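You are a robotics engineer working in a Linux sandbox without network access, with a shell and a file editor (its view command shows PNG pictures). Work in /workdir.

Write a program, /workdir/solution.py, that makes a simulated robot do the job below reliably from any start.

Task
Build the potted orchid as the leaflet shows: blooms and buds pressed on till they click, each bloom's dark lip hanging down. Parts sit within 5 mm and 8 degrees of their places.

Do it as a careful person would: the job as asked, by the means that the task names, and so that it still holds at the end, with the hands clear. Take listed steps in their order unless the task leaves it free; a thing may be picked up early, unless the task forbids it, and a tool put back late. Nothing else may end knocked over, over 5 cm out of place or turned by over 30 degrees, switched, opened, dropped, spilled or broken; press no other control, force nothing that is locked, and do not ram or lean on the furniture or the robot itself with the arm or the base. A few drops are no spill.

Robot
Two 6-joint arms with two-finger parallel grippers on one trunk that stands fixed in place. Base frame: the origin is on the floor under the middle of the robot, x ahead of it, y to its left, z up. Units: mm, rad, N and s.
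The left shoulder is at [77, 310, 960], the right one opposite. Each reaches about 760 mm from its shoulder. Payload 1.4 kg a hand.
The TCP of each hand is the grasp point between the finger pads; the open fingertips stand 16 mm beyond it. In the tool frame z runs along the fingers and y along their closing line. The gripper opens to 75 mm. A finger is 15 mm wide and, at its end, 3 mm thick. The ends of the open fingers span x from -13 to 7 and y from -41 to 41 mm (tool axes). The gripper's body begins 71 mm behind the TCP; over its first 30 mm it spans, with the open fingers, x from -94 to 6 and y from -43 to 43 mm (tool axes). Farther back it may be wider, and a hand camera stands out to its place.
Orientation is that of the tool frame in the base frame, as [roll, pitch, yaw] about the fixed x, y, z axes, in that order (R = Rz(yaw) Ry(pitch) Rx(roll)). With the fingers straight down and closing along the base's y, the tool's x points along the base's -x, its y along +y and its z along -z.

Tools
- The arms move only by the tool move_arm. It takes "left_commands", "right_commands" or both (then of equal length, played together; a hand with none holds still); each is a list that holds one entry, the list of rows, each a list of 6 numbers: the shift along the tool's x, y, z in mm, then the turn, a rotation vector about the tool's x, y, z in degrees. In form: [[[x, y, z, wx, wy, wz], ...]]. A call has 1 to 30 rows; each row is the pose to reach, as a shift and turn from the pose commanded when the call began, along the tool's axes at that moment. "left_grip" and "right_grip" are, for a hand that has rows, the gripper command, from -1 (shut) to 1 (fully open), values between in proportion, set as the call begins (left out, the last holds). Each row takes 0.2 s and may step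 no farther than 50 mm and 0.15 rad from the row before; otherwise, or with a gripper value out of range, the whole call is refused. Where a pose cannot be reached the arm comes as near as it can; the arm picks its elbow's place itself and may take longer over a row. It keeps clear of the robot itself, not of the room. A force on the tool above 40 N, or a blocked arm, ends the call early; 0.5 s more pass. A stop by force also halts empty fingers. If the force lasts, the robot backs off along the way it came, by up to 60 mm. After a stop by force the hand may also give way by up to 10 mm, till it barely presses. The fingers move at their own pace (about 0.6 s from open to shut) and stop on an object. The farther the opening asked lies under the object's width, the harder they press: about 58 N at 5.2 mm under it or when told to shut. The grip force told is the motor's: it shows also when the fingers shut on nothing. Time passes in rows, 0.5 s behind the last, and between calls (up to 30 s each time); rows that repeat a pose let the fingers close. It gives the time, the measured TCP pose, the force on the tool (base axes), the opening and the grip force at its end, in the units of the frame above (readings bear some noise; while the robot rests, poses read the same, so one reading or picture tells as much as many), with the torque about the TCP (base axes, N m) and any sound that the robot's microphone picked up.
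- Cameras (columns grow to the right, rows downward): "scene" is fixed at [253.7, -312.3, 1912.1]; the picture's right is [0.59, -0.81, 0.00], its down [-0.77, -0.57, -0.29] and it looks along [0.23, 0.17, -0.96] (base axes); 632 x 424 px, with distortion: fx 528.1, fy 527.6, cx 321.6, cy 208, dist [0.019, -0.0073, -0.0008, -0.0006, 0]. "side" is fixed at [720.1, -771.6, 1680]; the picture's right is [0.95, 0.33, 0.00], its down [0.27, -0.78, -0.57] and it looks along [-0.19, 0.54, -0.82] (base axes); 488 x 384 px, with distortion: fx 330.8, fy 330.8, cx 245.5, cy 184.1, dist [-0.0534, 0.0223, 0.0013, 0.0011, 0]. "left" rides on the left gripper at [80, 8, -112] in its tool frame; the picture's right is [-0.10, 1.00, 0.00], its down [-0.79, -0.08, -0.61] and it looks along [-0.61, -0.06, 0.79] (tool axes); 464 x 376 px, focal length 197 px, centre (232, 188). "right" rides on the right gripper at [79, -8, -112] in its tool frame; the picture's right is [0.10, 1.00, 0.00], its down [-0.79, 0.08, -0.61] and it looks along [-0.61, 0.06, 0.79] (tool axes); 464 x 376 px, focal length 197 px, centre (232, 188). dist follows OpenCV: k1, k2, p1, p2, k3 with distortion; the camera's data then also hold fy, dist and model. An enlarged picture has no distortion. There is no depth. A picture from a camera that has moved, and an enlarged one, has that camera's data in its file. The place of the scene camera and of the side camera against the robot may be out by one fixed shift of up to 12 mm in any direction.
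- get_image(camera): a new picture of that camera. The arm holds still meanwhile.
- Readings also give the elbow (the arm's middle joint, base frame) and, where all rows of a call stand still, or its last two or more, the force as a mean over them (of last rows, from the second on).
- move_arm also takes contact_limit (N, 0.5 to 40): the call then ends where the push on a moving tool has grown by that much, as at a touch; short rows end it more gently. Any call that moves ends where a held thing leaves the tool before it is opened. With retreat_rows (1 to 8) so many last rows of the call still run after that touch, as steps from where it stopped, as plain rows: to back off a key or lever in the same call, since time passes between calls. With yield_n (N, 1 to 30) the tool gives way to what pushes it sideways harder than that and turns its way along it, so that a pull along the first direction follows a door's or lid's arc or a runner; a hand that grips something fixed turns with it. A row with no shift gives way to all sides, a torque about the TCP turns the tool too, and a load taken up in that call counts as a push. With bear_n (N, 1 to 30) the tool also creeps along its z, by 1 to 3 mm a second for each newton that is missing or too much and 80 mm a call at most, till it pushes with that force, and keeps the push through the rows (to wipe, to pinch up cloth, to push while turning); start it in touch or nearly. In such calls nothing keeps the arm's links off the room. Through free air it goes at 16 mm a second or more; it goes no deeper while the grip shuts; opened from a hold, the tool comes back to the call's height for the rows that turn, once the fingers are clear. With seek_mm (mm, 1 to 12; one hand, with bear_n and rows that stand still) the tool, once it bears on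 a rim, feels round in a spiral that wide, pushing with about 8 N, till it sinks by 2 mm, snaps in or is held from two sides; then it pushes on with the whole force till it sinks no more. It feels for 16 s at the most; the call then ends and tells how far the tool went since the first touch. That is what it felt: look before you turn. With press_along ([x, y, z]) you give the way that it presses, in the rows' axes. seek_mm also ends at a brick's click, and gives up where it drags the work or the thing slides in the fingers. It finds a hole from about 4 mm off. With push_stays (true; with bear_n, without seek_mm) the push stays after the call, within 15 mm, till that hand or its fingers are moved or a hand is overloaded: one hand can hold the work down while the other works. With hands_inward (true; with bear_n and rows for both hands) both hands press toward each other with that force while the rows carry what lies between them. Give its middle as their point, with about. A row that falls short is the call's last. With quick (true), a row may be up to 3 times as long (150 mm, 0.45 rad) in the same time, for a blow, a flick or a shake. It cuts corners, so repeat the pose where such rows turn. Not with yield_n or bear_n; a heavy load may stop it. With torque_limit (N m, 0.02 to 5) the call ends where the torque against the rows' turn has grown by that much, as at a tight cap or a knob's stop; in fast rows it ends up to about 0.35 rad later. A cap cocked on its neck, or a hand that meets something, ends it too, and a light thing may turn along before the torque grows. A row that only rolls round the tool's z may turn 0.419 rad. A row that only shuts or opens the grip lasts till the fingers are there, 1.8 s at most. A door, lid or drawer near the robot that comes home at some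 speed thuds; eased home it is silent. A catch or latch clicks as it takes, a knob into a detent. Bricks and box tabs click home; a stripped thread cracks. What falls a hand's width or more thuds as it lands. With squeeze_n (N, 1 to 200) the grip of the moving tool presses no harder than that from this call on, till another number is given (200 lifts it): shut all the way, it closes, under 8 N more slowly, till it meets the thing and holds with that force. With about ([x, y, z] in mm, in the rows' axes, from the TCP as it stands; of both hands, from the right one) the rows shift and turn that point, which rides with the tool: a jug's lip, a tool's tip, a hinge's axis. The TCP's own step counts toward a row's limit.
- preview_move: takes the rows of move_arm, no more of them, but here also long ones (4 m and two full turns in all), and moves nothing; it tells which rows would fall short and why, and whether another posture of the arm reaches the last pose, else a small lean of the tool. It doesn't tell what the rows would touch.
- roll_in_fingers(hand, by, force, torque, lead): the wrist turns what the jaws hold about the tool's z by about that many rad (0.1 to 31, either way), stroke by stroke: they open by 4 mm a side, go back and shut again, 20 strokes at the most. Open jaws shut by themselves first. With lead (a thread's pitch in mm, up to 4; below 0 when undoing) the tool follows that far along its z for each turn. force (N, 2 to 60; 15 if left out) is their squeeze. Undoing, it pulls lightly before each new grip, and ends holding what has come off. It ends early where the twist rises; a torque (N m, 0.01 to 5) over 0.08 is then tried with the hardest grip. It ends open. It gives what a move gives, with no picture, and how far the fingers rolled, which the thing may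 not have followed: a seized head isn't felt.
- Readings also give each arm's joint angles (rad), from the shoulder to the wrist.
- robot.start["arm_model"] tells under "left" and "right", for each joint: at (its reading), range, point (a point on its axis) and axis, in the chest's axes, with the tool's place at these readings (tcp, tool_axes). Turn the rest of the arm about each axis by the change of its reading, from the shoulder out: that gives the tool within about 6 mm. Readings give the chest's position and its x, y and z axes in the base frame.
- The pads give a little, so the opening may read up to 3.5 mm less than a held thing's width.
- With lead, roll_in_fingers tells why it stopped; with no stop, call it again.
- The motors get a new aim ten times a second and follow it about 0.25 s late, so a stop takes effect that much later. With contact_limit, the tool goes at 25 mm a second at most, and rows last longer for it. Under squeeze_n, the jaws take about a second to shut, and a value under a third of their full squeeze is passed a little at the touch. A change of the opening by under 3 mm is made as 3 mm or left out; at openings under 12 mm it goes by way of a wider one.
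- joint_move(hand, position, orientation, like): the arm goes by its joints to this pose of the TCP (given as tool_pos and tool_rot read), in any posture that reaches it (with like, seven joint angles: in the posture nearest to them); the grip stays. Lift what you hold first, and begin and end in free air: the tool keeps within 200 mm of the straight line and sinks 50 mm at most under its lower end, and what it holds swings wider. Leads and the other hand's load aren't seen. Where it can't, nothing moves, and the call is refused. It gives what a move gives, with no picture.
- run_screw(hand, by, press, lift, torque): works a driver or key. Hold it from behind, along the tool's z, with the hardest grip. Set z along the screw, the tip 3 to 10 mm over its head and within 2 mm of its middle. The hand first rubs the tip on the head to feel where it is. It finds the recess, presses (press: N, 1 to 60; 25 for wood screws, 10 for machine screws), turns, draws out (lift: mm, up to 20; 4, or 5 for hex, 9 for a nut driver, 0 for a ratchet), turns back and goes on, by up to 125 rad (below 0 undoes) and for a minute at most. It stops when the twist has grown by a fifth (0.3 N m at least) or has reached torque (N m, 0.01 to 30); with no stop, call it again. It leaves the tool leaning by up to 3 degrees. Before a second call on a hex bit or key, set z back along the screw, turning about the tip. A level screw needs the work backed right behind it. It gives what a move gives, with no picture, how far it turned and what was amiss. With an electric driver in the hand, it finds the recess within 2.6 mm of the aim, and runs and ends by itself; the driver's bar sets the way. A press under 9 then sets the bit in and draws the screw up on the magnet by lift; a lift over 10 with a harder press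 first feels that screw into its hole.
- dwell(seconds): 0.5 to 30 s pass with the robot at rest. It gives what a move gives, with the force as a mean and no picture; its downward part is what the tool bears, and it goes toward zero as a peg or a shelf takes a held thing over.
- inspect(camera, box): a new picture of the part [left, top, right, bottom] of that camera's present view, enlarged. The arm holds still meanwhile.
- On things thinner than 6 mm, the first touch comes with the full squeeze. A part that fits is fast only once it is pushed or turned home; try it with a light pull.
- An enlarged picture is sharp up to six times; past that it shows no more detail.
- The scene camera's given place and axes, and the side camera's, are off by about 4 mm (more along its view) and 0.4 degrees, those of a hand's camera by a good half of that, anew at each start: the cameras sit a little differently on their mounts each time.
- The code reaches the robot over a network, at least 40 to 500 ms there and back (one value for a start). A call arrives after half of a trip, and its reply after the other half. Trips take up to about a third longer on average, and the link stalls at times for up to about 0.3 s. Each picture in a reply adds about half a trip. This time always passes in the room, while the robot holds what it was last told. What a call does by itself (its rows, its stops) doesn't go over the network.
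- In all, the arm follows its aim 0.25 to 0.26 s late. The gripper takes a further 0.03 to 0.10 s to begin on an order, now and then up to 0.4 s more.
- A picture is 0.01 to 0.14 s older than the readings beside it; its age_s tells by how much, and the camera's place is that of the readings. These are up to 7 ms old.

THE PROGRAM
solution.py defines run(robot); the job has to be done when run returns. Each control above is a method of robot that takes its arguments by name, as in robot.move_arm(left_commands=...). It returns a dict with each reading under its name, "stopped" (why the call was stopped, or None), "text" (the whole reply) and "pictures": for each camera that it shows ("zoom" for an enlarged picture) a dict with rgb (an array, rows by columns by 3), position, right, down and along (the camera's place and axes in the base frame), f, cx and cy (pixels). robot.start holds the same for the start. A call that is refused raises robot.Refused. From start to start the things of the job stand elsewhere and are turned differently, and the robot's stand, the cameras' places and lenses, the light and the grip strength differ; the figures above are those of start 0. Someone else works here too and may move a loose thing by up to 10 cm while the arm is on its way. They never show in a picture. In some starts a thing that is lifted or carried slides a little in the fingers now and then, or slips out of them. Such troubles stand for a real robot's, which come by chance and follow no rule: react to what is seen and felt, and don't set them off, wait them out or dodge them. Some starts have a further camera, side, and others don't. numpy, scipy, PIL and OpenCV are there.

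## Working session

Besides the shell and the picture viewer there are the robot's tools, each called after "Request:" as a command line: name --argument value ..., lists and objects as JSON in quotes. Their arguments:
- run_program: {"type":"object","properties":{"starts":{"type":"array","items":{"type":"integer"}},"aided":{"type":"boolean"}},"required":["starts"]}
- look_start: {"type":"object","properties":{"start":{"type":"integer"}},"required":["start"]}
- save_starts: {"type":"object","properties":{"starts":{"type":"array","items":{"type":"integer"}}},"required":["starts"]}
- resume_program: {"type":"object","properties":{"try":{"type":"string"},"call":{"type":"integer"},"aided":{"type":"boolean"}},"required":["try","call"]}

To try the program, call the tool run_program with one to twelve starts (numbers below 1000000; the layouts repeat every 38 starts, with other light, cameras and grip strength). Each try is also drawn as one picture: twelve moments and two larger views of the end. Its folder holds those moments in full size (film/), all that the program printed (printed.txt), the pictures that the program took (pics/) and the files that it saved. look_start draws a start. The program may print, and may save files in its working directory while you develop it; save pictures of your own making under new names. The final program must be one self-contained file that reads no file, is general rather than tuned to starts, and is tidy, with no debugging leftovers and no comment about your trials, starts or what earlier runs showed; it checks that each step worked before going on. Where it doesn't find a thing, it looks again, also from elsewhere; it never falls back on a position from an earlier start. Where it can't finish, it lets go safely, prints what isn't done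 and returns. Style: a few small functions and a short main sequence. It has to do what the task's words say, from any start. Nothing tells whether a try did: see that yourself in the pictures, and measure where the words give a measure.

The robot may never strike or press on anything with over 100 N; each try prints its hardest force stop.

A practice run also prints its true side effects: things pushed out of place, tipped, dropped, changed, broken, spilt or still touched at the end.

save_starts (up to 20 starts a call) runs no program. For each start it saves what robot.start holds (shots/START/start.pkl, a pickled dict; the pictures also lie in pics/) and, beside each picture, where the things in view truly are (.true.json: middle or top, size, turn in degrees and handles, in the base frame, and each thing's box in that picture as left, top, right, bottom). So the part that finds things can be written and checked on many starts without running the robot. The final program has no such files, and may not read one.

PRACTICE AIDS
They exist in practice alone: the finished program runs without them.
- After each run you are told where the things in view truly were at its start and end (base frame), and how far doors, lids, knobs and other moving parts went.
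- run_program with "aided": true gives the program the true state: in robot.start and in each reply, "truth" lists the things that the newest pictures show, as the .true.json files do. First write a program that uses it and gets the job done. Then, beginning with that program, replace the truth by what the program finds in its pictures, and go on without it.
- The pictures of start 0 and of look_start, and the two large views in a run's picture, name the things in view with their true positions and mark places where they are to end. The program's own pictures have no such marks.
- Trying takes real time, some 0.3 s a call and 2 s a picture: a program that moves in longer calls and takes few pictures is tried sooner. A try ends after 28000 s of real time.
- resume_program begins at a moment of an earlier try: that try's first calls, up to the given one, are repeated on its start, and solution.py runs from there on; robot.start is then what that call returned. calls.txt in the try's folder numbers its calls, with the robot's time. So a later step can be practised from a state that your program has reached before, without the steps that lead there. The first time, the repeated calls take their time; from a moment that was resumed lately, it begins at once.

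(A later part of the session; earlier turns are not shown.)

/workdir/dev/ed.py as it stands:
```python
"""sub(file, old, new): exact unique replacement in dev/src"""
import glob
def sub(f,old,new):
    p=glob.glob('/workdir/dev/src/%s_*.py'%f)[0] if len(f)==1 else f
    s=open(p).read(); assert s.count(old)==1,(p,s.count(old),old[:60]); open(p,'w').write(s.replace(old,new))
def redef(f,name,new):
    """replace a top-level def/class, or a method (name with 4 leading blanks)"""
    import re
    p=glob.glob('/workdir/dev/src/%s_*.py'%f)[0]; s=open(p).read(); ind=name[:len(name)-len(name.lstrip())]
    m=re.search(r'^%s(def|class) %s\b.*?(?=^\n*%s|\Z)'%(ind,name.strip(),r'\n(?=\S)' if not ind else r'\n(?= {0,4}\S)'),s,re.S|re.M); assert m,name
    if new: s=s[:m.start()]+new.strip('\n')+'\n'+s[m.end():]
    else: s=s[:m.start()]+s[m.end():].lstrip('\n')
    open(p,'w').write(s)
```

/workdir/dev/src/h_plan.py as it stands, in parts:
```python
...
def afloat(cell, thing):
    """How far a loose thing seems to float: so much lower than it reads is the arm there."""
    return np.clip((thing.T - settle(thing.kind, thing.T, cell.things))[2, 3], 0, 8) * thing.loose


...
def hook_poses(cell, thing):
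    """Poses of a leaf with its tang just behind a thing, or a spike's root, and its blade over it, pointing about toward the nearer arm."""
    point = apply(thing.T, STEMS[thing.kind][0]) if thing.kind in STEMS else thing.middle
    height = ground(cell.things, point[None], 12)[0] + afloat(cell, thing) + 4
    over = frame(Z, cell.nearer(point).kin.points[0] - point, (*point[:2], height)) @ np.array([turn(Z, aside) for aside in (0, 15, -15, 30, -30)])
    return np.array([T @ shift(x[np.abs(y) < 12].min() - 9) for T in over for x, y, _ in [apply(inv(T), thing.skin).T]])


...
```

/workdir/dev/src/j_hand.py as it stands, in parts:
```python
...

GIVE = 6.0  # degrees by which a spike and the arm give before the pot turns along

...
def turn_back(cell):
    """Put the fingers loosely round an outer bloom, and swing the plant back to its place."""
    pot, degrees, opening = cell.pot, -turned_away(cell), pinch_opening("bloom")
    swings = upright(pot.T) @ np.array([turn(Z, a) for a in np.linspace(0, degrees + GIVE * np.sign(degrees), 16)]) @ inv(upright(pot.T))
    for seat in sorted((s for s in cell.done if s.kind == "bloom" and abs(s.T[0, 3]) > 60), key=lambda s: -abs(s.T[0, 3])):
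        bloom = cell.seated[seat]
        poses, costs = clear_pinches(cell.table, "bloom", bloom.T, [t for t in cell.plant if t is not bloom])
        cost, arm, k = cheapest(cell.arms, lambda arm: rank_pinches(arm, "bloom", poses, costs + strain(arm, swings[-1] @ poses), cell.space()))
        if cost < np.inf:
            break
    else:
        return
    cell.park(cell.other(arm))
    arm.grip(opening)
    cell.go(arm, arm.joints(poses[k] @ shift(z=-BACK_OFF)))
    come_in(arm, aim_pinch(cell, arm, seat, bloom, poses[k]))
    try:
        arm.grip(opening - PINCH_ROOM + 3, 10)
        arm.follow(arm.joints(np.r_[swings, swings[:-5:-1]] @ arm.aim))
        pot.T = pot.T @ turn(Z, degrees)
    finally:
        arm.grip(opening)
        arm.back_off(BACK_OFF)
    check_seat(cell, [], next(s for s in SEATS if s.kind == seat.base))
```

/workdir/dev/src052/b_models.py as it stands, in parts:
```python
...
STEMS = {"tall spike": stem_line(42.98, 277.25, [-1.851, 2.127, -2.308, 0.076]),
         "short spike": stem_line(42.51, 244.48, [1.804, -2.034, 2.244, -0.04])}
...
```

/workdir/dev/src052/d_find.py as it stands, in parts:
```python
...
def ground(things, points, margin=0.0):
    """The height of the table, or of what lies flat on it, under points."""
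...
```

```bash
cd /workdir; grep -n "move_aside\|rake\|TROUBLE\|TXT\|drag_pot\|CHECKP" runs/053_start182/log.txt | cut -c1-120 | sed -n 7,70p; echo; awk '/rake/{f=1} f' runs/053_start220/log.txt | grep -v "cpu [0-9]\|check_hold" | sed -n 18,90p | cut -c1-130
```

```text
70:  [122|337] move_aside bloom@[ 544 -128  758] S[480. 276. 748.]
88:  [143|399] move_aside tall spike@[746 345 759]
91:   [147|435] rake tall spike@[743 347 767]
137:  [201|564] move_aside tall spike@[725 363 759]
140:   [205|604] rake tall spike@[724 366 765]
163:  [240|680] move_aside tall spike@[725 363 759]
166:   [244|719] rake tall spike@[724 366 765]
189:  [281|797] move_aside tall spike@[725 363 759]
192:   [286|833] rake tall spike@[724 368 764]
215:  [321|909] move_aside tall spike@[724 363 759]
218:   [326|945] rake tall spike@[723 368 764]
241:  [363|1024] move_aside tall spike@[725 363 759]
244:   [368|1059] rake tall spike@[723 368 764]
267:  [404|1139] move_aside tall spike@[724 364 759]
270:   [408|1179] rake tall spike@[723 368 765]
283:  [421] TXT heard: thud
284:  [421] TXT stopped in row 12 (left hand): the held thing left the tool; the commanded pose is now the measured one
285:    [422|1215] TROUBLE the left arm fell short: stopped in row 12 (left hand): the held thing left the tool; the com
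289:  [423|1216] TROUBLE a long leaf isn't in the hand
295:  [433|1223] move_aside tall spike@[723 364 759]
298:   [438|1260] rake tall spike@[723 369 764]
334:  [505|1413] move_aside tall spike@[715 392 759]
337:   [509|1443] rake tall spike@[710 399 768]
358:  [558|1542] TROUBLE something stays in the pot's way
366:  [580|1582] move_aside long leaf@[ 542 -147  776] S[ 600. -366.  740.]
371:  [585|1608] move_aside long leaf@[ 535 -145  757] S[ 614. -387.  740.]
374:   [589|1619] TROUBLE a long leaf isn't where it was
380: [611|1646] drag_pot
387: [635|1718] drag_pot
394: [656|1762] drag_pot
401: [677|1803] drag_pot
413:CHECKPOINT c_end call 709 t 1843 pics 277 cpu 507 real 2186

  [168|430] find_stopover long leaf@[541 155 761] S[543. -79. 794.] [pot@[543 -45 780],long leaf@[543  45 821]]
  [168|430] move_aside long leaf@[541 155 761] S[ 545. -147.  748.]
   [168|430] examine left long leaf@[541 155 761] T[478. 154. 784.]
    [172|457] locate True long leaf 0.63 [-5.4 -3.7  9.2 -0.6  4.9  4.3]
   [172|457] grasp left long leaf@[538 157 766] 45
    [177|468] approach left  miss [-1.   0.2 -1.2] 0.0deg F [-6.5, 1.8, 3.0]
    [178|470] enter left  miss [-0.4  1.2  0.1] 0.1deg F [-6.5, 2.5, 3.4]
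    [180|472] shut left 35 N width 16.2
    [180|472] take left long leaf tcp in thing [-8.5 -0.5 40.4] z [ 0.91 -0.   -0.4 ] y [ 0.  1. -0.] tilt 50
   [180|472] lift left
    [181|475] comes_along left rack@[498  44 754]
    [187|493] comes_along left rack@[498  44 754]
    [189|493] locate True long leaf 0.69 [-2.2  0.8  1.9  0.6  4.1  1.6]
   [189|493] lay_down left T[ 545. -147.  748.]
     [191|500] locate True long leaf 0.59 [ 1.5 -0.2  0.1 -0.  -2.   0. ]
    [192|503] enter left  miss [ 2.1  0.6 -7.3] 1.6deg F [-14.8, 9.9, 4.2]
    [192|503] release left
  [195|507] find_stopover long leaf@[ 570 -207  778] S[543. -79. 794.] [pot@[543 -45 780],long leaf@[543  45 821]]
  [195|507] move_aside long leaf@[ 570 -207  778] S[ 612. -314.  740.]
   [195|507] examine right long leaf@[ 570 -207  778] T[ 555. -155.  794.]
    [202|534] locate True long leaf 0.91 [-12.4  12.  -10.2   1.3  12.5  -4.7]
   [202|534] grasp right long leaf@[ 573 -194  755] 2715
    [206|543] approach right  miss [-0.6  0.1 -0. ] 0.2deg F [0.8, -1.1, 3.8]
    [207|544] enter right  miss [0.7 1.  0.9] 0.3deg F [1.2, -0.8, 3.0]
    [209|547] shut right 35 N width 39.3
    [209|547] take right long leaf tcp in thing [62.6 -0.5 59.9] z [-0.41  0.18 -0.89] y [-0.02 -0.98 -0.19] tilt 48
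   [209|547] lift right
    [211|549] locate True long leaf 0.84 [ 0.4  0.2 -0.9  0.3 -0.4  0.3]
   [211|549] lay_down right T[ 612. -314.  740.]
     [214|557] locate True long leaf 0.91 [-0.1  0.5  0.   0.6  0.   0. ]
    [217|563] enter right  miss [-0.9  1.5  5.6] 1.0deg F [0.5, -0.6, 8.4]
    [217|563] release right
  [220|567] find_stopover tall spike@[765 341 759] S[543. -31. 781.]
  [220|567] move_aside tall spike@[765 341 759]
   [220|567] examine left tall spike@[765 341 759]
    [226|586] locate True tall spike 0.94 [-2.6  1.1  4.6  1.1  0.3  0.1]
   [226|586] rake tall spike@[763 343 767]
    [226|586] find_stopover long leaf@[ 574 -263  759] S[804. 226. 749.]
    [226|586] examine right long leaf@[ 574 -263  759] T[ 607. -305.  786.]
     [230|598] locate True long leaf 0.95 [ 3.6 -0.1 -4.5  0.3 -2.8  0.1]
    [230|598] grasp right long leaf@[ 573 -262  756] 944
     [235|608] approach right  miss [2.1 1.6 1. ] 0.2deg F [-13.9, -0.3, 0.7]
     [237|611] enter right  miss [-0.2 -2.5 -0.4] 0.3deg F [-13.3, -0.6, 1.3]
     [239|614] shut right 35 N width 13.0
     [239|614] take right long leaf tcp in thing [-5.8  0.6 39.1] z [-0.21 -0.   -0.98] y [-0. -1.  0.] tilt 27
    [239|614] lift right
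     [241|616] locate True long leaf 0.90 [-0.3 -0.1 -0.6 -0.5 -0.1 -1. ]
    [241|616] hand_over right S[804. 226. 749.]
     [241|616] find_meeting right S[804. 226. 749.]
      [243|621] locate True long leaf 0.90 [-0.1 -0.1  0.  -0.3  0.1 -0. ]
     [247|629] locate True long leaf 0.79 [-0.7  1.4 -0.8 -1.2 -0.1  0.7]
     [247|629] grasp left long leaf@[531 -27 808] 3251
      [252|641] approach left  miss [ 0.6  1.8 -0.9] 0.2deg F [-6.9, 4.5, 2.1]
      [253|643] enter left  miss [ 0.8  0.5 -0.6] 0.4deg F [-8.5, 4.1, 3.1]
      [255|645] shut left 35 N width 6.8
      [255|645] take left long leaf tcp in thing [ 34.6 -13.4  53.7] z [-0.83  0.51 -0.23] y [ 0.26  0.   -0.96] tilt 65
      [258|648] locate True long leaf 0.45 [ 2.1 -1.7 12.8  1.  -0.7  0.3]
     [260|656] locate False long leaf 0.39 [-0. -0.  0. -0. -0.  0.]
     [260|656] locate False long leaf 0.02 [-0.  0.  0.  0.  0.  0.]
     [260|656] locate False long leaf 0.06 [0. 0. 0. 0. 0. 0.]
     [260|656] locate False long leaf 0.04 [-0.  0.  0. -0. -0.  0.]
     [260|656] locate False long leaf 0.01 [-0. -0.  0.  0. -0.  0.]
    [265|673] find_spare_place left
    [265|673] lay_down left T[719. 501. 740.]
      [267|686] locate False long leaf 0.39 [-0. -0. -0. -0. -0.  0.]
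      [267|686] locate False long leaf 0.01 [ 0. -0.  0.  0. -0.  0.]
      [267|686] locate False long leaf 0.07 [ 0.  0.  0.  0. -0. -0.]
      [267|686] locate False long leaf 0.09 [-0.  0.  0.  0. -0.  0.]
      [267|686] locate False long leaf 0.01 [-0.  0.  0.  0. -0. -0.]
     [270|693] enter left  miss [-2.   7.2 13.8] 5.2deg F [-8.5, -5.1, 9.4]
     [270|693] release left
    [273|697] search
  [285|712] find_stopover short leaf@[512  86 768] S[515. -45. 794.]
```

View /workdir/runs/053_start182/film.png

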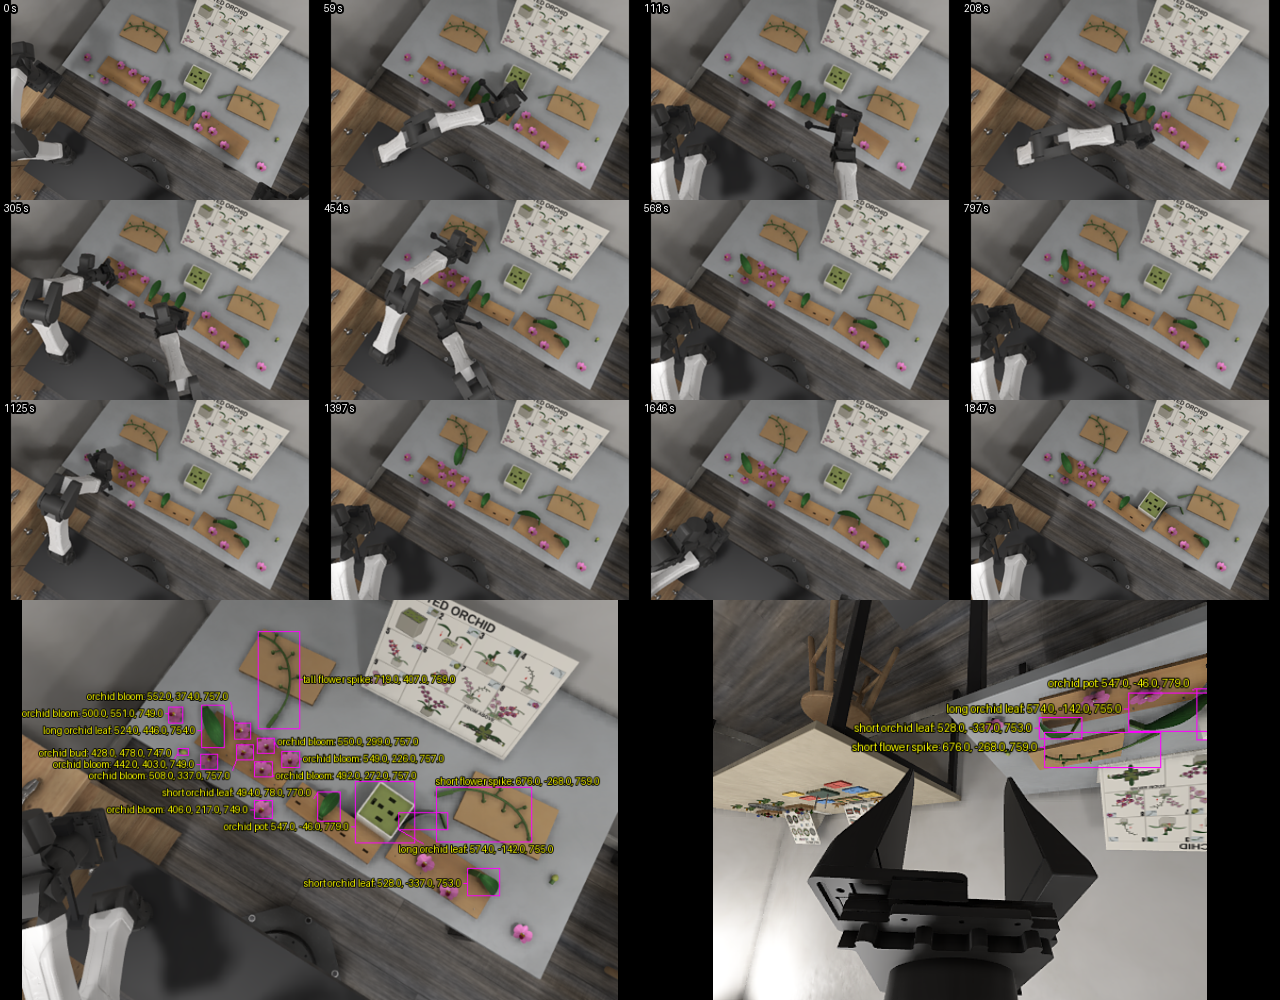

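```bash
cd /workdir; awk '/\[285\|/{f=1} f' runs/053_start220/log.txt | grep -v "cpu [0-9]\|check_hold" | sed -n 1,75p | cut -c1-130; sed -n 1,12p runs/053_start220/log.txt | cut -c1-140;  sed -n '140,160p' runs/053_start182/log.txt | cut -c1-140 | grep "take\|locate"
```

```text
  [285|712] find_stopover short leaf@[512  86 768] S[515. -45. 794.]
  [285|712] move_aside short leaf@[512  86 768] S[ 573. -293.  740.]
   [285|712] examine right short leaf@[512  86 768] T[514.  87. 800.]
    [290|737] locate True short leaf 0.80 [-4.3  0.5  5.8 -0.   1.   0.1]
   [290|737] grasp right short leaf@[508  86 774] 3022
    [293|743] approach right  miss [-0.1  0.9  0.9] 0.4deg F [-6.2, -6.6, 0.7]
    [294|745] enter right  miss [ 1.  -0.2  0.5] 0.4deg F [-4.7, -5.3, 0.7]
    [296|747] shut right 35 N width 33.3
    [296|747] take right short leaf tcp in thing [38.2  0.9 59.3] z [ 0.67 -0.12 -0.74] y [-0.03  0.98 -0.19] tilt 39
   [296|747] lift right
    [297|749] comes_along right rack@[491  51 754]
    [299|749] locate True short leaf 0.76 [-0.3 -0.2 -1.6  0.1  1.2  0.5]
   [299|749] lay_down right T[ 573. -293.  740.]
     [301|756] locate True short leaf 0.73 [0.3 0.1 0.  0.2 0.2 0.2]
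    [302|759] enter right  miss [-0.9 -1.6  0. ] 0.3deg F [0.0, 0.5, 2.9]
    [302|759] release right
 [305|763] drag_pot
  [305|763] TROUBLE no hand can move the pot
place_pot: no hand can move the pot
[305|763] free_hands
[307|776] search
[316|776] place_pot
 [316|776] clear_away
 [316|776] drag_pot
  [316|776] TROUBLE no hand can move the pot
place_pot: no hand can move the pot
[316|776] free_hands
[316|776] search
[325|776] place_pot
 [325|776] clear_away
 [325|776] drag_pot
  [325|776] TROUBLE no hand can move the pot
place_pot: no hand can move the pot
[325|776] clear_away
[325|776] build_step #4 tall spike
 [325|776] find_stopover tall spike@[745 370 759] S[755.  13. 781.]
 [325|776] examine left tall spike@[745 370 759] T[703. 253. 763.]
  [329|835] locate True tall spike 0.94 [-2.3  0.2  2.8  1.1  0.3  0.6]
 [329|835] grasp left tall spike@[743 373 765] 293
  [334|844] approach left  miss [-3.1  1.3 -3.8] 0.6deg F [-14.5, 0.0, 1.8]
  [337|848] enter left  miss [ 8.4 -1.9  8.8] 1.8deg F [-17.7, -0.7, 4.2]
  [339|852] TROUBLE the fingers missed a tall spike
build_step: the fingers missed a tall spike
[339|852] free_hands
[341|859] search
[350|859] build_step #4 tall spike
 [350|859] find_stopover tall spike@[755 372 759] S[755.  13. 781.]
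 [350|859] examine left tall spike@[755 372 759] T[719. 252. 762.]
  [355|878] locate True tall spike 0.94 [-2.  -1.7  3.9  1.2  0.1  0.6]
 [355|878] grasp left tall spike@[751 374 766] 56
  [360|888] approach left  miss [ 0.7  0.8 -0.7] 0.2deg F [-17.0, 3.2, 2.2]
  [361|890] enter left  miss [-0.7  1.8 -1.2] 0.3deg F [-18.3, 3.4, 2.9]
  [363|892] shut left 45 N width 9.1
  [363|892] take left tall spike tcp in thing [-0.9 30.8  6.8] z [ 0.    0.81 -0.59] y [-1.  0.  0.] tilt 55
 [363|892] lift left
  [365|894] locate True tall spike 0.91 [ 1.  -1.6  3.7  0.1 -0.2  0.5]
 [365|894] hand_over left S[755.  13. 781.]
  [365|894] find_meeting left S[755.  13. 781.]
   [367|900] locate True tall spike 0.94 [-0.5 -1.   0.1 -0.1  0.  -0.3]
  [370|905] locate True tall spike 0.85 [-2.1  0.1  2.4  0.4 -0.1 -0.9]
  [370|905] grasp right tall spike@[ 600 -163  941] 3686
   [374|913] approach right  miss [-0.7 -0.2  1.2] 0.3deg F [-8.4, -1.2, -2.3]
   [375|915] enter right  miss [-0.3 -0.  -2.6] 0.2deg F [-10.1, -0.4, -2.2]
   [377|917] shut right 45 N width 8.5
   [377|917] take right tall spike tcp in thing [ -9.5 164.3   8.3] z [-0.64 -0.18 -0.74] y [-0.26  0.97 -0.  ] tilt 42
   [380|920] locate True tall spike 0.81 [-1.  -0.3 -0.8 -0.4 -0.  -0.2]
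 [383|935] put_in right #4 tall spike
  [383|935] watch left 0.6 False
  [386|941] locate True pot 0.88 [ 0.1 -3.1  0.6 -0.  -0.   1.7] tall spike 0.79 [ 0.5 -0.1 -0.8  0.1  0.7  0.2]
  [386|941]    offset 4.0 55.7 1.0deg [-4.  55.7  0.5  0.4 -0.9  0.1]
  [388|947] approach right  miss [ 1.  -0.4 -2.3] 0.4deg F [2.4, 0.9, 4.4]
  [390|947] locate True pot 0.85 [-0.6 -0.5  0.2  0.   0.   0.1] tall spike 0.76 [ 0.1 -0.  -0.3  0.   0.2  0. ]
  [390|947]    offset 1.4 37.2 0.7deg [ 0.4 37.2 -1.4 -0.2  0.4  0.5]
  [391|952] wiggle right (0,) miss [ 0.4 -0.7 -7.3] 0.1deg F [6.8, 3.0, 1.2]
  [393|952] locate True pot 0.90 [ 0.3 -0.1  0.3 -0.  -0.  -0.3] tall spike 0.79 [-0.  -0.1 -0.7  0.2  0.   0. ]
CHECKPOINT c_prepare call 0 t 0 pics 0 cpu 1 real 0
[2|8] search
CHECKPOINT c_calibrate call 11 t 8 pics 9 cpu 8 real 21
[11|8] calibrate
CHECKPOINT c_place_pot call 59 t 152 pics 29 cpu 26 real 131
[59|151] place_pot
 [59|151] choose_pot_place
  [59|151] -> T[543. -45. 740.] cpu 63.9
 [59|151] clear_away
  [59|151] find_stopover bloom@[ 483 -125  758] S[ 537. -182.  946.]
   [59|151] -> [1.4,S[504. 333. 748.]] cpu 9.1
  [59|151] move_aside bloom@[ 483 -125  758] S[504. 333. 748.]
     [209|614] locate True long leaf 0.87 [-4.6 -8.5  8.3 -0.8 -0.6  0.1]
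     [215|625] take left long leaf tcp in thing [53.2  1.2 59.6] z [-0.74  0.01 -0.67] y [-0.   -1.   -0.01] tilt 63
     [217|628] locate True long leaf 0.70 [ 1.4 -0.3 -4.7 -0.6 -2.9 -0.2]
     [219|632] locate True long leaf 0.68 [ 0.   1.7 -2.1  0.8 -1.  -0.5]
      [226|665] locate True long leaf 0.81 [-0.7  0.2  0.5  0.6  0.5  0.5]
```

```bash
cd /workdir; export OMP_NUM_THREADS=1 OPENBLAS_NUM_THREADS=1; cat > dev/e84.py <<'E'
import sys; sys.path.insert(0,'/workdir/dev')
from ed import *
sub('j','GIVE = 6.0','GIVE = 10.0')
sub('j','swings[:-5:-1]','swings[:-6:-1]')
sub('h','''    height = ground(cell.things, point[None], 12)[0] + afloat(cell, thing) + 4
''','''    height = ground(cell.things, point[None], 12)[0] + (0 if thing.kind in STEMS else afloat(cell, thing) + 4)
''')
E
python dev/e84.py; f() { sed -n "$2" runs/052_start$1/log.txt | grep -v "cpu [0-9]\|check_hold\|watch\|^   .*offset" | cut -c1-125; echo; }; f 81 905,917p; f 84 846,917p | tail -32; f 84 1006,1013p;  f 84 1397,1402p; f 88 674,679p; f 88 1107,1113p; f 88 1208,1212p
```

```text
  [1109|2609] find_stray bud []
  [1116|2636] find_stray bud []
  [1123|2658] find_stray bud []
  [1131|2686] find_stray bud []
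  [1133|2694] find_stray bud []
  [1137|2710] find_stray bud []
  [1162|2768] find_stray bud []
 [1162|2768] find_stopover bud@[311 535 750] S[ 399. -232.  965.]
 [1162|2768] move_aside bud@[311 535 750]
  [1162|2768] examine left bud@[311 535 750]
   [1166|2798] locate True bud 0.91 [ -1.4  -6.1   1.8 -24.   38.3  72.1]
 [1166|2798] TROUBLE no hand gets hold of a bud

  [1095|2146]    offset 0.8 8.4 2.0deg [-0.6 -0.4  8.4  1.   1.8 60. ]
  [1096|2151] wiggle right (0,) miss [-2.3  2.4  0.5] 0.5deg F [-6.9, -7.1, -2.1]
  [1098|2151] locate True tall spike 0.89 [ 0.  -0.4  0.1 -0.1 -1.3  0. ] bud 0.85 [-0.2 -0.2  0.1 -0.3  0.6  0.2]
  [1098|2151]    offset 1.0 8.5 1.8deg [-0.7 -0.7  8.5 -0.2  1.9 60.1]
  [1102|2155] locate True tall spike 0.90 [-0.8  0.8  0.1  0.4  3.1 -0.1] bud 0.82 [ 0.2 -0.  -0.3 -0.5 -0.8 -0.3]
  [1102|2155]    offset 0.8 6.9 3.3deg [-0.1 -0.8  6.9 -2.7 -2.1 59.7]
  [1106|2159] locate True tall spike 0.87 [-0.4  2.8  0.5 -1.3  5.1  0.9] bud 0.82 [-0.1 -0.2 -0.  -0.6  0.1  0.4]
  [1106|2159]    offset 0.3 6.5 9.5deg [ 0.1 -0.3  6.5 -5.  -8.5 58.3]
  [1109|2163] locate True tall spike 0.93 [ 1.2 -0.8  0.1 -0.4 -1.7  0.1] bud 0.85 [ 0.1  0.1  0.2  0.4 -0.4  0. ]
  [1109|2163] ease_off [right,left] #11 bud T[504. -67. 782.]
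  [1112|2168] release right tall spike@[543  19 903]
  [1114] TXT heard: thud, thud
 [1115|2174] check_seat [right] #11 bud
  [1116|2174] locate False tall spike 0.82 [ 0.1 -0.2 -0.1  0.2  0.8  0.2] bud 0.26 [-0.7 -0.4  3.   0.8  0.3  0.1]
  [1119|2185] locate True tall spike 0.73 [-0.6 -2.3 -2.4  1.2  0.7  0.5] bud 0.52 [-4.4 -0.7 -3.2 -3.8  5.6 -0.6]
  [1119|2185]    offset 0.9 -7.2 8.0deg [ 0.9 -0.2 -7.2 -7.7  3.1 58.7]
 [1119|2185] regrip #11 bud
  [1119|2185] grasp left bud@[571 107 987] 169
   [1124|2203] approach left  miss [-0.4  1.2 -0.7] 0.3deg F [-5.2, 4.2, 1.6]
   [1125|2205] enter left  miss [-0.2 -0.   0.4] 0.4deg F [-6.0, 4.1, 1.1]
   [1127|2208] shut left 25 N width 2.2
   [1129|2212] TROUBLE the fingers missed a bud
build_step: the fingers missed a bud
[1129|2212] free_hands
[1130|2218] search
[1139|2218] build_step #11 bud
 [1139|2218] check_seat [] #11 bud
  [1142|2231] locate False tall spike 0.73 [ 0.2 -0.1  0.4  0.2 -0.1  0. ] bud 0.21 [-0.1 -0.2  0.8  0.  -0.2  0. ]
  [1145|2242] locate False tall spike 0.29 [-0.  0.  0.  0. -0.  0.] bud 0.14 [ 0.  0.  0. -0.  0. -0.]
  [1147|2250] locate False tall spike 0.67 [ 0.8 -0.4  0.  -0.   0.7 -0.3] bud 0.29 [ 1.5 -1.4  2.2  0.6  0.4 -0.3]
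 [1147|2250] TROUBLE the bud isn't in its seat

  [1255|2491] wiggle right (5.0,) miss [ 1.6  0.8 12.8] 2.7deg F [0.5, 0.4, -3.0]
  [1257|2491] locate True pot 0.78 [-0.3  0.5  0.  -0.   0.   0.1] short spike 0.38 [ 3.7 -1.9  7.5 -2.3  1.4  1.4]
  [1257|2491]    offset 2.3 14.6 1.3deg [ 1.1 14.6 -2.   0.1  1.3  0. ]
  [1259|2498] wiggle right (8.0,) miss [-2.2  0.3 11.3] 2.6deg F [0.2, -0.1, -2.4]
  [1261|2498] locate True pot 0.86 [-0.8  0.5 -0.  -0.  -0.   0. ] short spike 0.46 [ 0.2 -0.6  6.3 -2.6  0.2  0.1]
  [1261|2498]    offset 0.7 13.2 0.7deg [ 0.2 13.2 -0.6 -0.1  0.4 -0.6]
  [1261|2498]    offset 0.7 13.2 0.7deg [ 0.2 13.2 -0.6 -0.1  0.4 -0.6]
  [1262|2503] TROUBLE a place is beyond the right arm's reach

  [1734|3558]    offset 0.6 11.3 0.1deg [  0.    0.6  11.3   0.2  -0.  119.7]
  [1735|3564] wiggle left (0,) miss [0.8 0.4 0.3] 0.1deg F [-8.0, 13.7, -4.4]
  [1737|3564] locate True short spike 0.55 [-0.8  0.9 -0.2  0.1  2.1 -0.1] bud 0.86 [-0.2 -0.1 -0.2 -0.1  0.3  0.1]
  [1737|3564]    offset 1.2 9.2 2.2deg [ -1.1  -0.3   9.2  -2.5  -0.9 120.1]
  [1737|3564]    offset 1.2 9.2 2.2deg [ -1.1  -0.3   9.2  -2.5  -0.9 120.1]
  [1738|3567] TROUBLE a place is beyond the left arm's reach

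  [845|1792]    offset 2.5 9.3 1.6deg [-2.3  0.9  9.3  1.2  1.3 79.7]
  [846|1798] wiggle right (0,) miss [1.7 0.  1.6] 0.9deg F [-6.3, -7.1, -2.4]
  [848|1798] locate True tall spike 0.70 [ 0.   0.5 -0.1 -0.1 -2.6 -0.3] bud 0.77 [ 0.4  0.1 -0.2  0.2 -1.3 -0. ]
  [848|1798]    offset 1.7 9.1 3.0deg [-1.3  1.1  9.1  3.1  0.8 79.5]
  [848|1798]    offset 1.7 9.1 3.0deg [-1.3  1.1  9.1  3.1  0.8 79.5]
  [849|1801] TROUBLE a place is beyond the right arm's reach

   [1360|2866] take right bloom tcp in thing [ 4.2 -1.9 18. ] z [-0.61  0.52 -0.59] y [-0.64 -0.76 -0.01] tilt 54
  [1360|2866] lift right
   [1362|2868] locate True bloom 0.68 [ 0.9 -0.7 -0.9 -0.6  0.1 -0.2]
  [1362|2868] lay_down right T[358. 276. 748.]
  [1363] TXT right hand out of reach, approached as far as the arm can: row 16 (row 16: the arm would meet the other arm; sho
   [1364|2879] TROUBLE the right arm fell short: out of reach

  [1481|3170] pinch #18 bud bud@[ 437 -239  965] 0
   [1484|3177] locate True short spike 0.79 [-0.3  0.9 -2.  -0.9 -0.7 -0.6] bud 0.50 [-0.5 -0.8 -2.3 -2.5  1.3 -0.4]
   [1486|3182] approach left  miss [ 0.1 -0.8 -0.2] 0.3deg F [-7.7, 10.6, -3.1]
   [1488|3185] TROUBLE a place is beyond the left arm's reach
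```

```bash
cd /workdir; cat dev/build.sh; wc -l dev/src/*
```

```text
#!/bin/bash
cd /workdir; cat dev/src/*.py > solution.py
if [ -n "$1" ]; then cat dev/debug.py >> solution.py; for f in "$@"; do cat dev/$f.py >> solution.py; done; fi
python -m py_compile solution.py
   149 dev/src/a_geom.py
   184 dev/src/b_models.py
   317 dev/src/c_vision.py
   233 dev/src/d_find.py
   249 dev/src/e_arm.py
   148 dev/src/f_space.py
   253 dev/src/g_cell.py
   516 dev/src/h_plan.py
   244 dev/src/i_look.py
   559 dev/src/j_hand.py
    97 dev/src/k_main.py
  2949 total
```

```bash
cd /workdir; cat dev/src/k_main.py
```

```text
# ---------------------------------------------------------------- the job

def prepare(cell):
    for arm in cell.arms:
        arm.follow(paced([arm.q, PARKS[0]]))
    search(cell)


def build_step(cell, seat):
    """Put a part into its seat, and see to it till it is home and straight."""
    if seat.kind in FLOWERS and abs(turned_away(cell)) > 4 and not seat_station(cell, seat, [t for t in cell.plant if t is not cell.seated.get(seat)]).pinches:
        turn_back(cell)
    arms = [] if seat in cell.seated else put_in(cell, bring(cell, seat), seat)
    for effort in range(5):
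        thing, offset = cell.seated[seat], check_seat(cell, arms, seat)
        if offset is None and not thing.clicked:
            cell.forget(thing)
            raise Trouble(f"the {seat.kind} isn't in its seat")
        if offset and askew(seat, *offset):
            arms = regrip(cell, seat)
        elif seat.base != "pot" and not thing.clicked and (effort < 2 or offset[0] > 1.2):
            arms = pinch(cell, seat, thing, effort)
        else:
            cell.done.add(seat)
            return
    raise Trouble(f"the {seat.kind} doesn't sit right")


def build(cell):
    """Do the steps that are still open, in the leaflet's order. Of the long leaves, the one toward the table's middle comes first."""
    for seat in (SEATS[1::-1] if cell.pot.T[1, 3] > 0 else SEATS[:2]) + SEATS[2:]:
        if seat not in cell.done and any(part.kind == seat.base for part in cell.plant):
            attempt(cell, build_step, seat)


def review(cell):
    """Look at every part once more; one that has shifted or come off since it was put in counts as not done."""
    count = len(cell.seated)
    for seat in [seat for seat in SEATS if seat in cell.done]:
        offset = check_seat(cell, [], seat)
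        if offset is None and seat.kind in FLOWERS:
            cell.forget(cell.seated[seat])
        elif offset and askew(seat, *offset):
            cell.done.remove(seat)
    if len(cell.seated) < count:
        search(cell)


def free_hands(cell):
    """Fold back the empty arms, and lay down what the others hold."""
    for arm in sorted(cell.arms, key=lambda arm: arm.held is not None):
        with contextlib.suppress(Trouble):
            if arm.held:
                check_hold(cell, arm)
                lay_down(cell, arm, find_spare_place(cell, arm))
            cell.park(arm)
    if any(arm.held for arm in cell.arms):
        raise Trouble("a hand finds no way to lay down what it holds")


def withdraw(cell):
    free_hands(cell)
    for arm in cell.arms:
        cell.park(arm)


def attempt(cell, step, *details, tries=8):
    """Do a step; if it goes wrong, see where things are now and start it afresh, another way. Tell whether it was done."""
    for arm in cell.arms:
        arm.setbacks, arm.tried = [], []
    for i in range(tries):
        try:
            if i or any(arm.held for arm in cell.arms):
                free_hands(cell)
                search(cell)
            step(cell, *details)
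            return True
        except (Trouble, ValueError, cell.robot.Refused) as trouble:
            print(f"{step.__name__}: {trouble}")
            for arm in cell.arms:
                arm.setbacks.append(arm.q)
    return False


def run(robot):
    cell = Cell(robot)
    if attempt(cell, prepare) and attempt(cell, calibrate):
        attempt(cell, place_pot, tries=12)
        attempt(cell, clear_away, tries=3)
        build(cell)
        attempt(cell, review, tries=2)
        build(cell)
    attempt(cell, withdraw)
    undone = [f"{seat.kind} on the {seat.base}" for seat in SEATS if seat not in cell.done]
    print("Not done: " + ", ".join(undone) if undone else "The orchid is built.")
```

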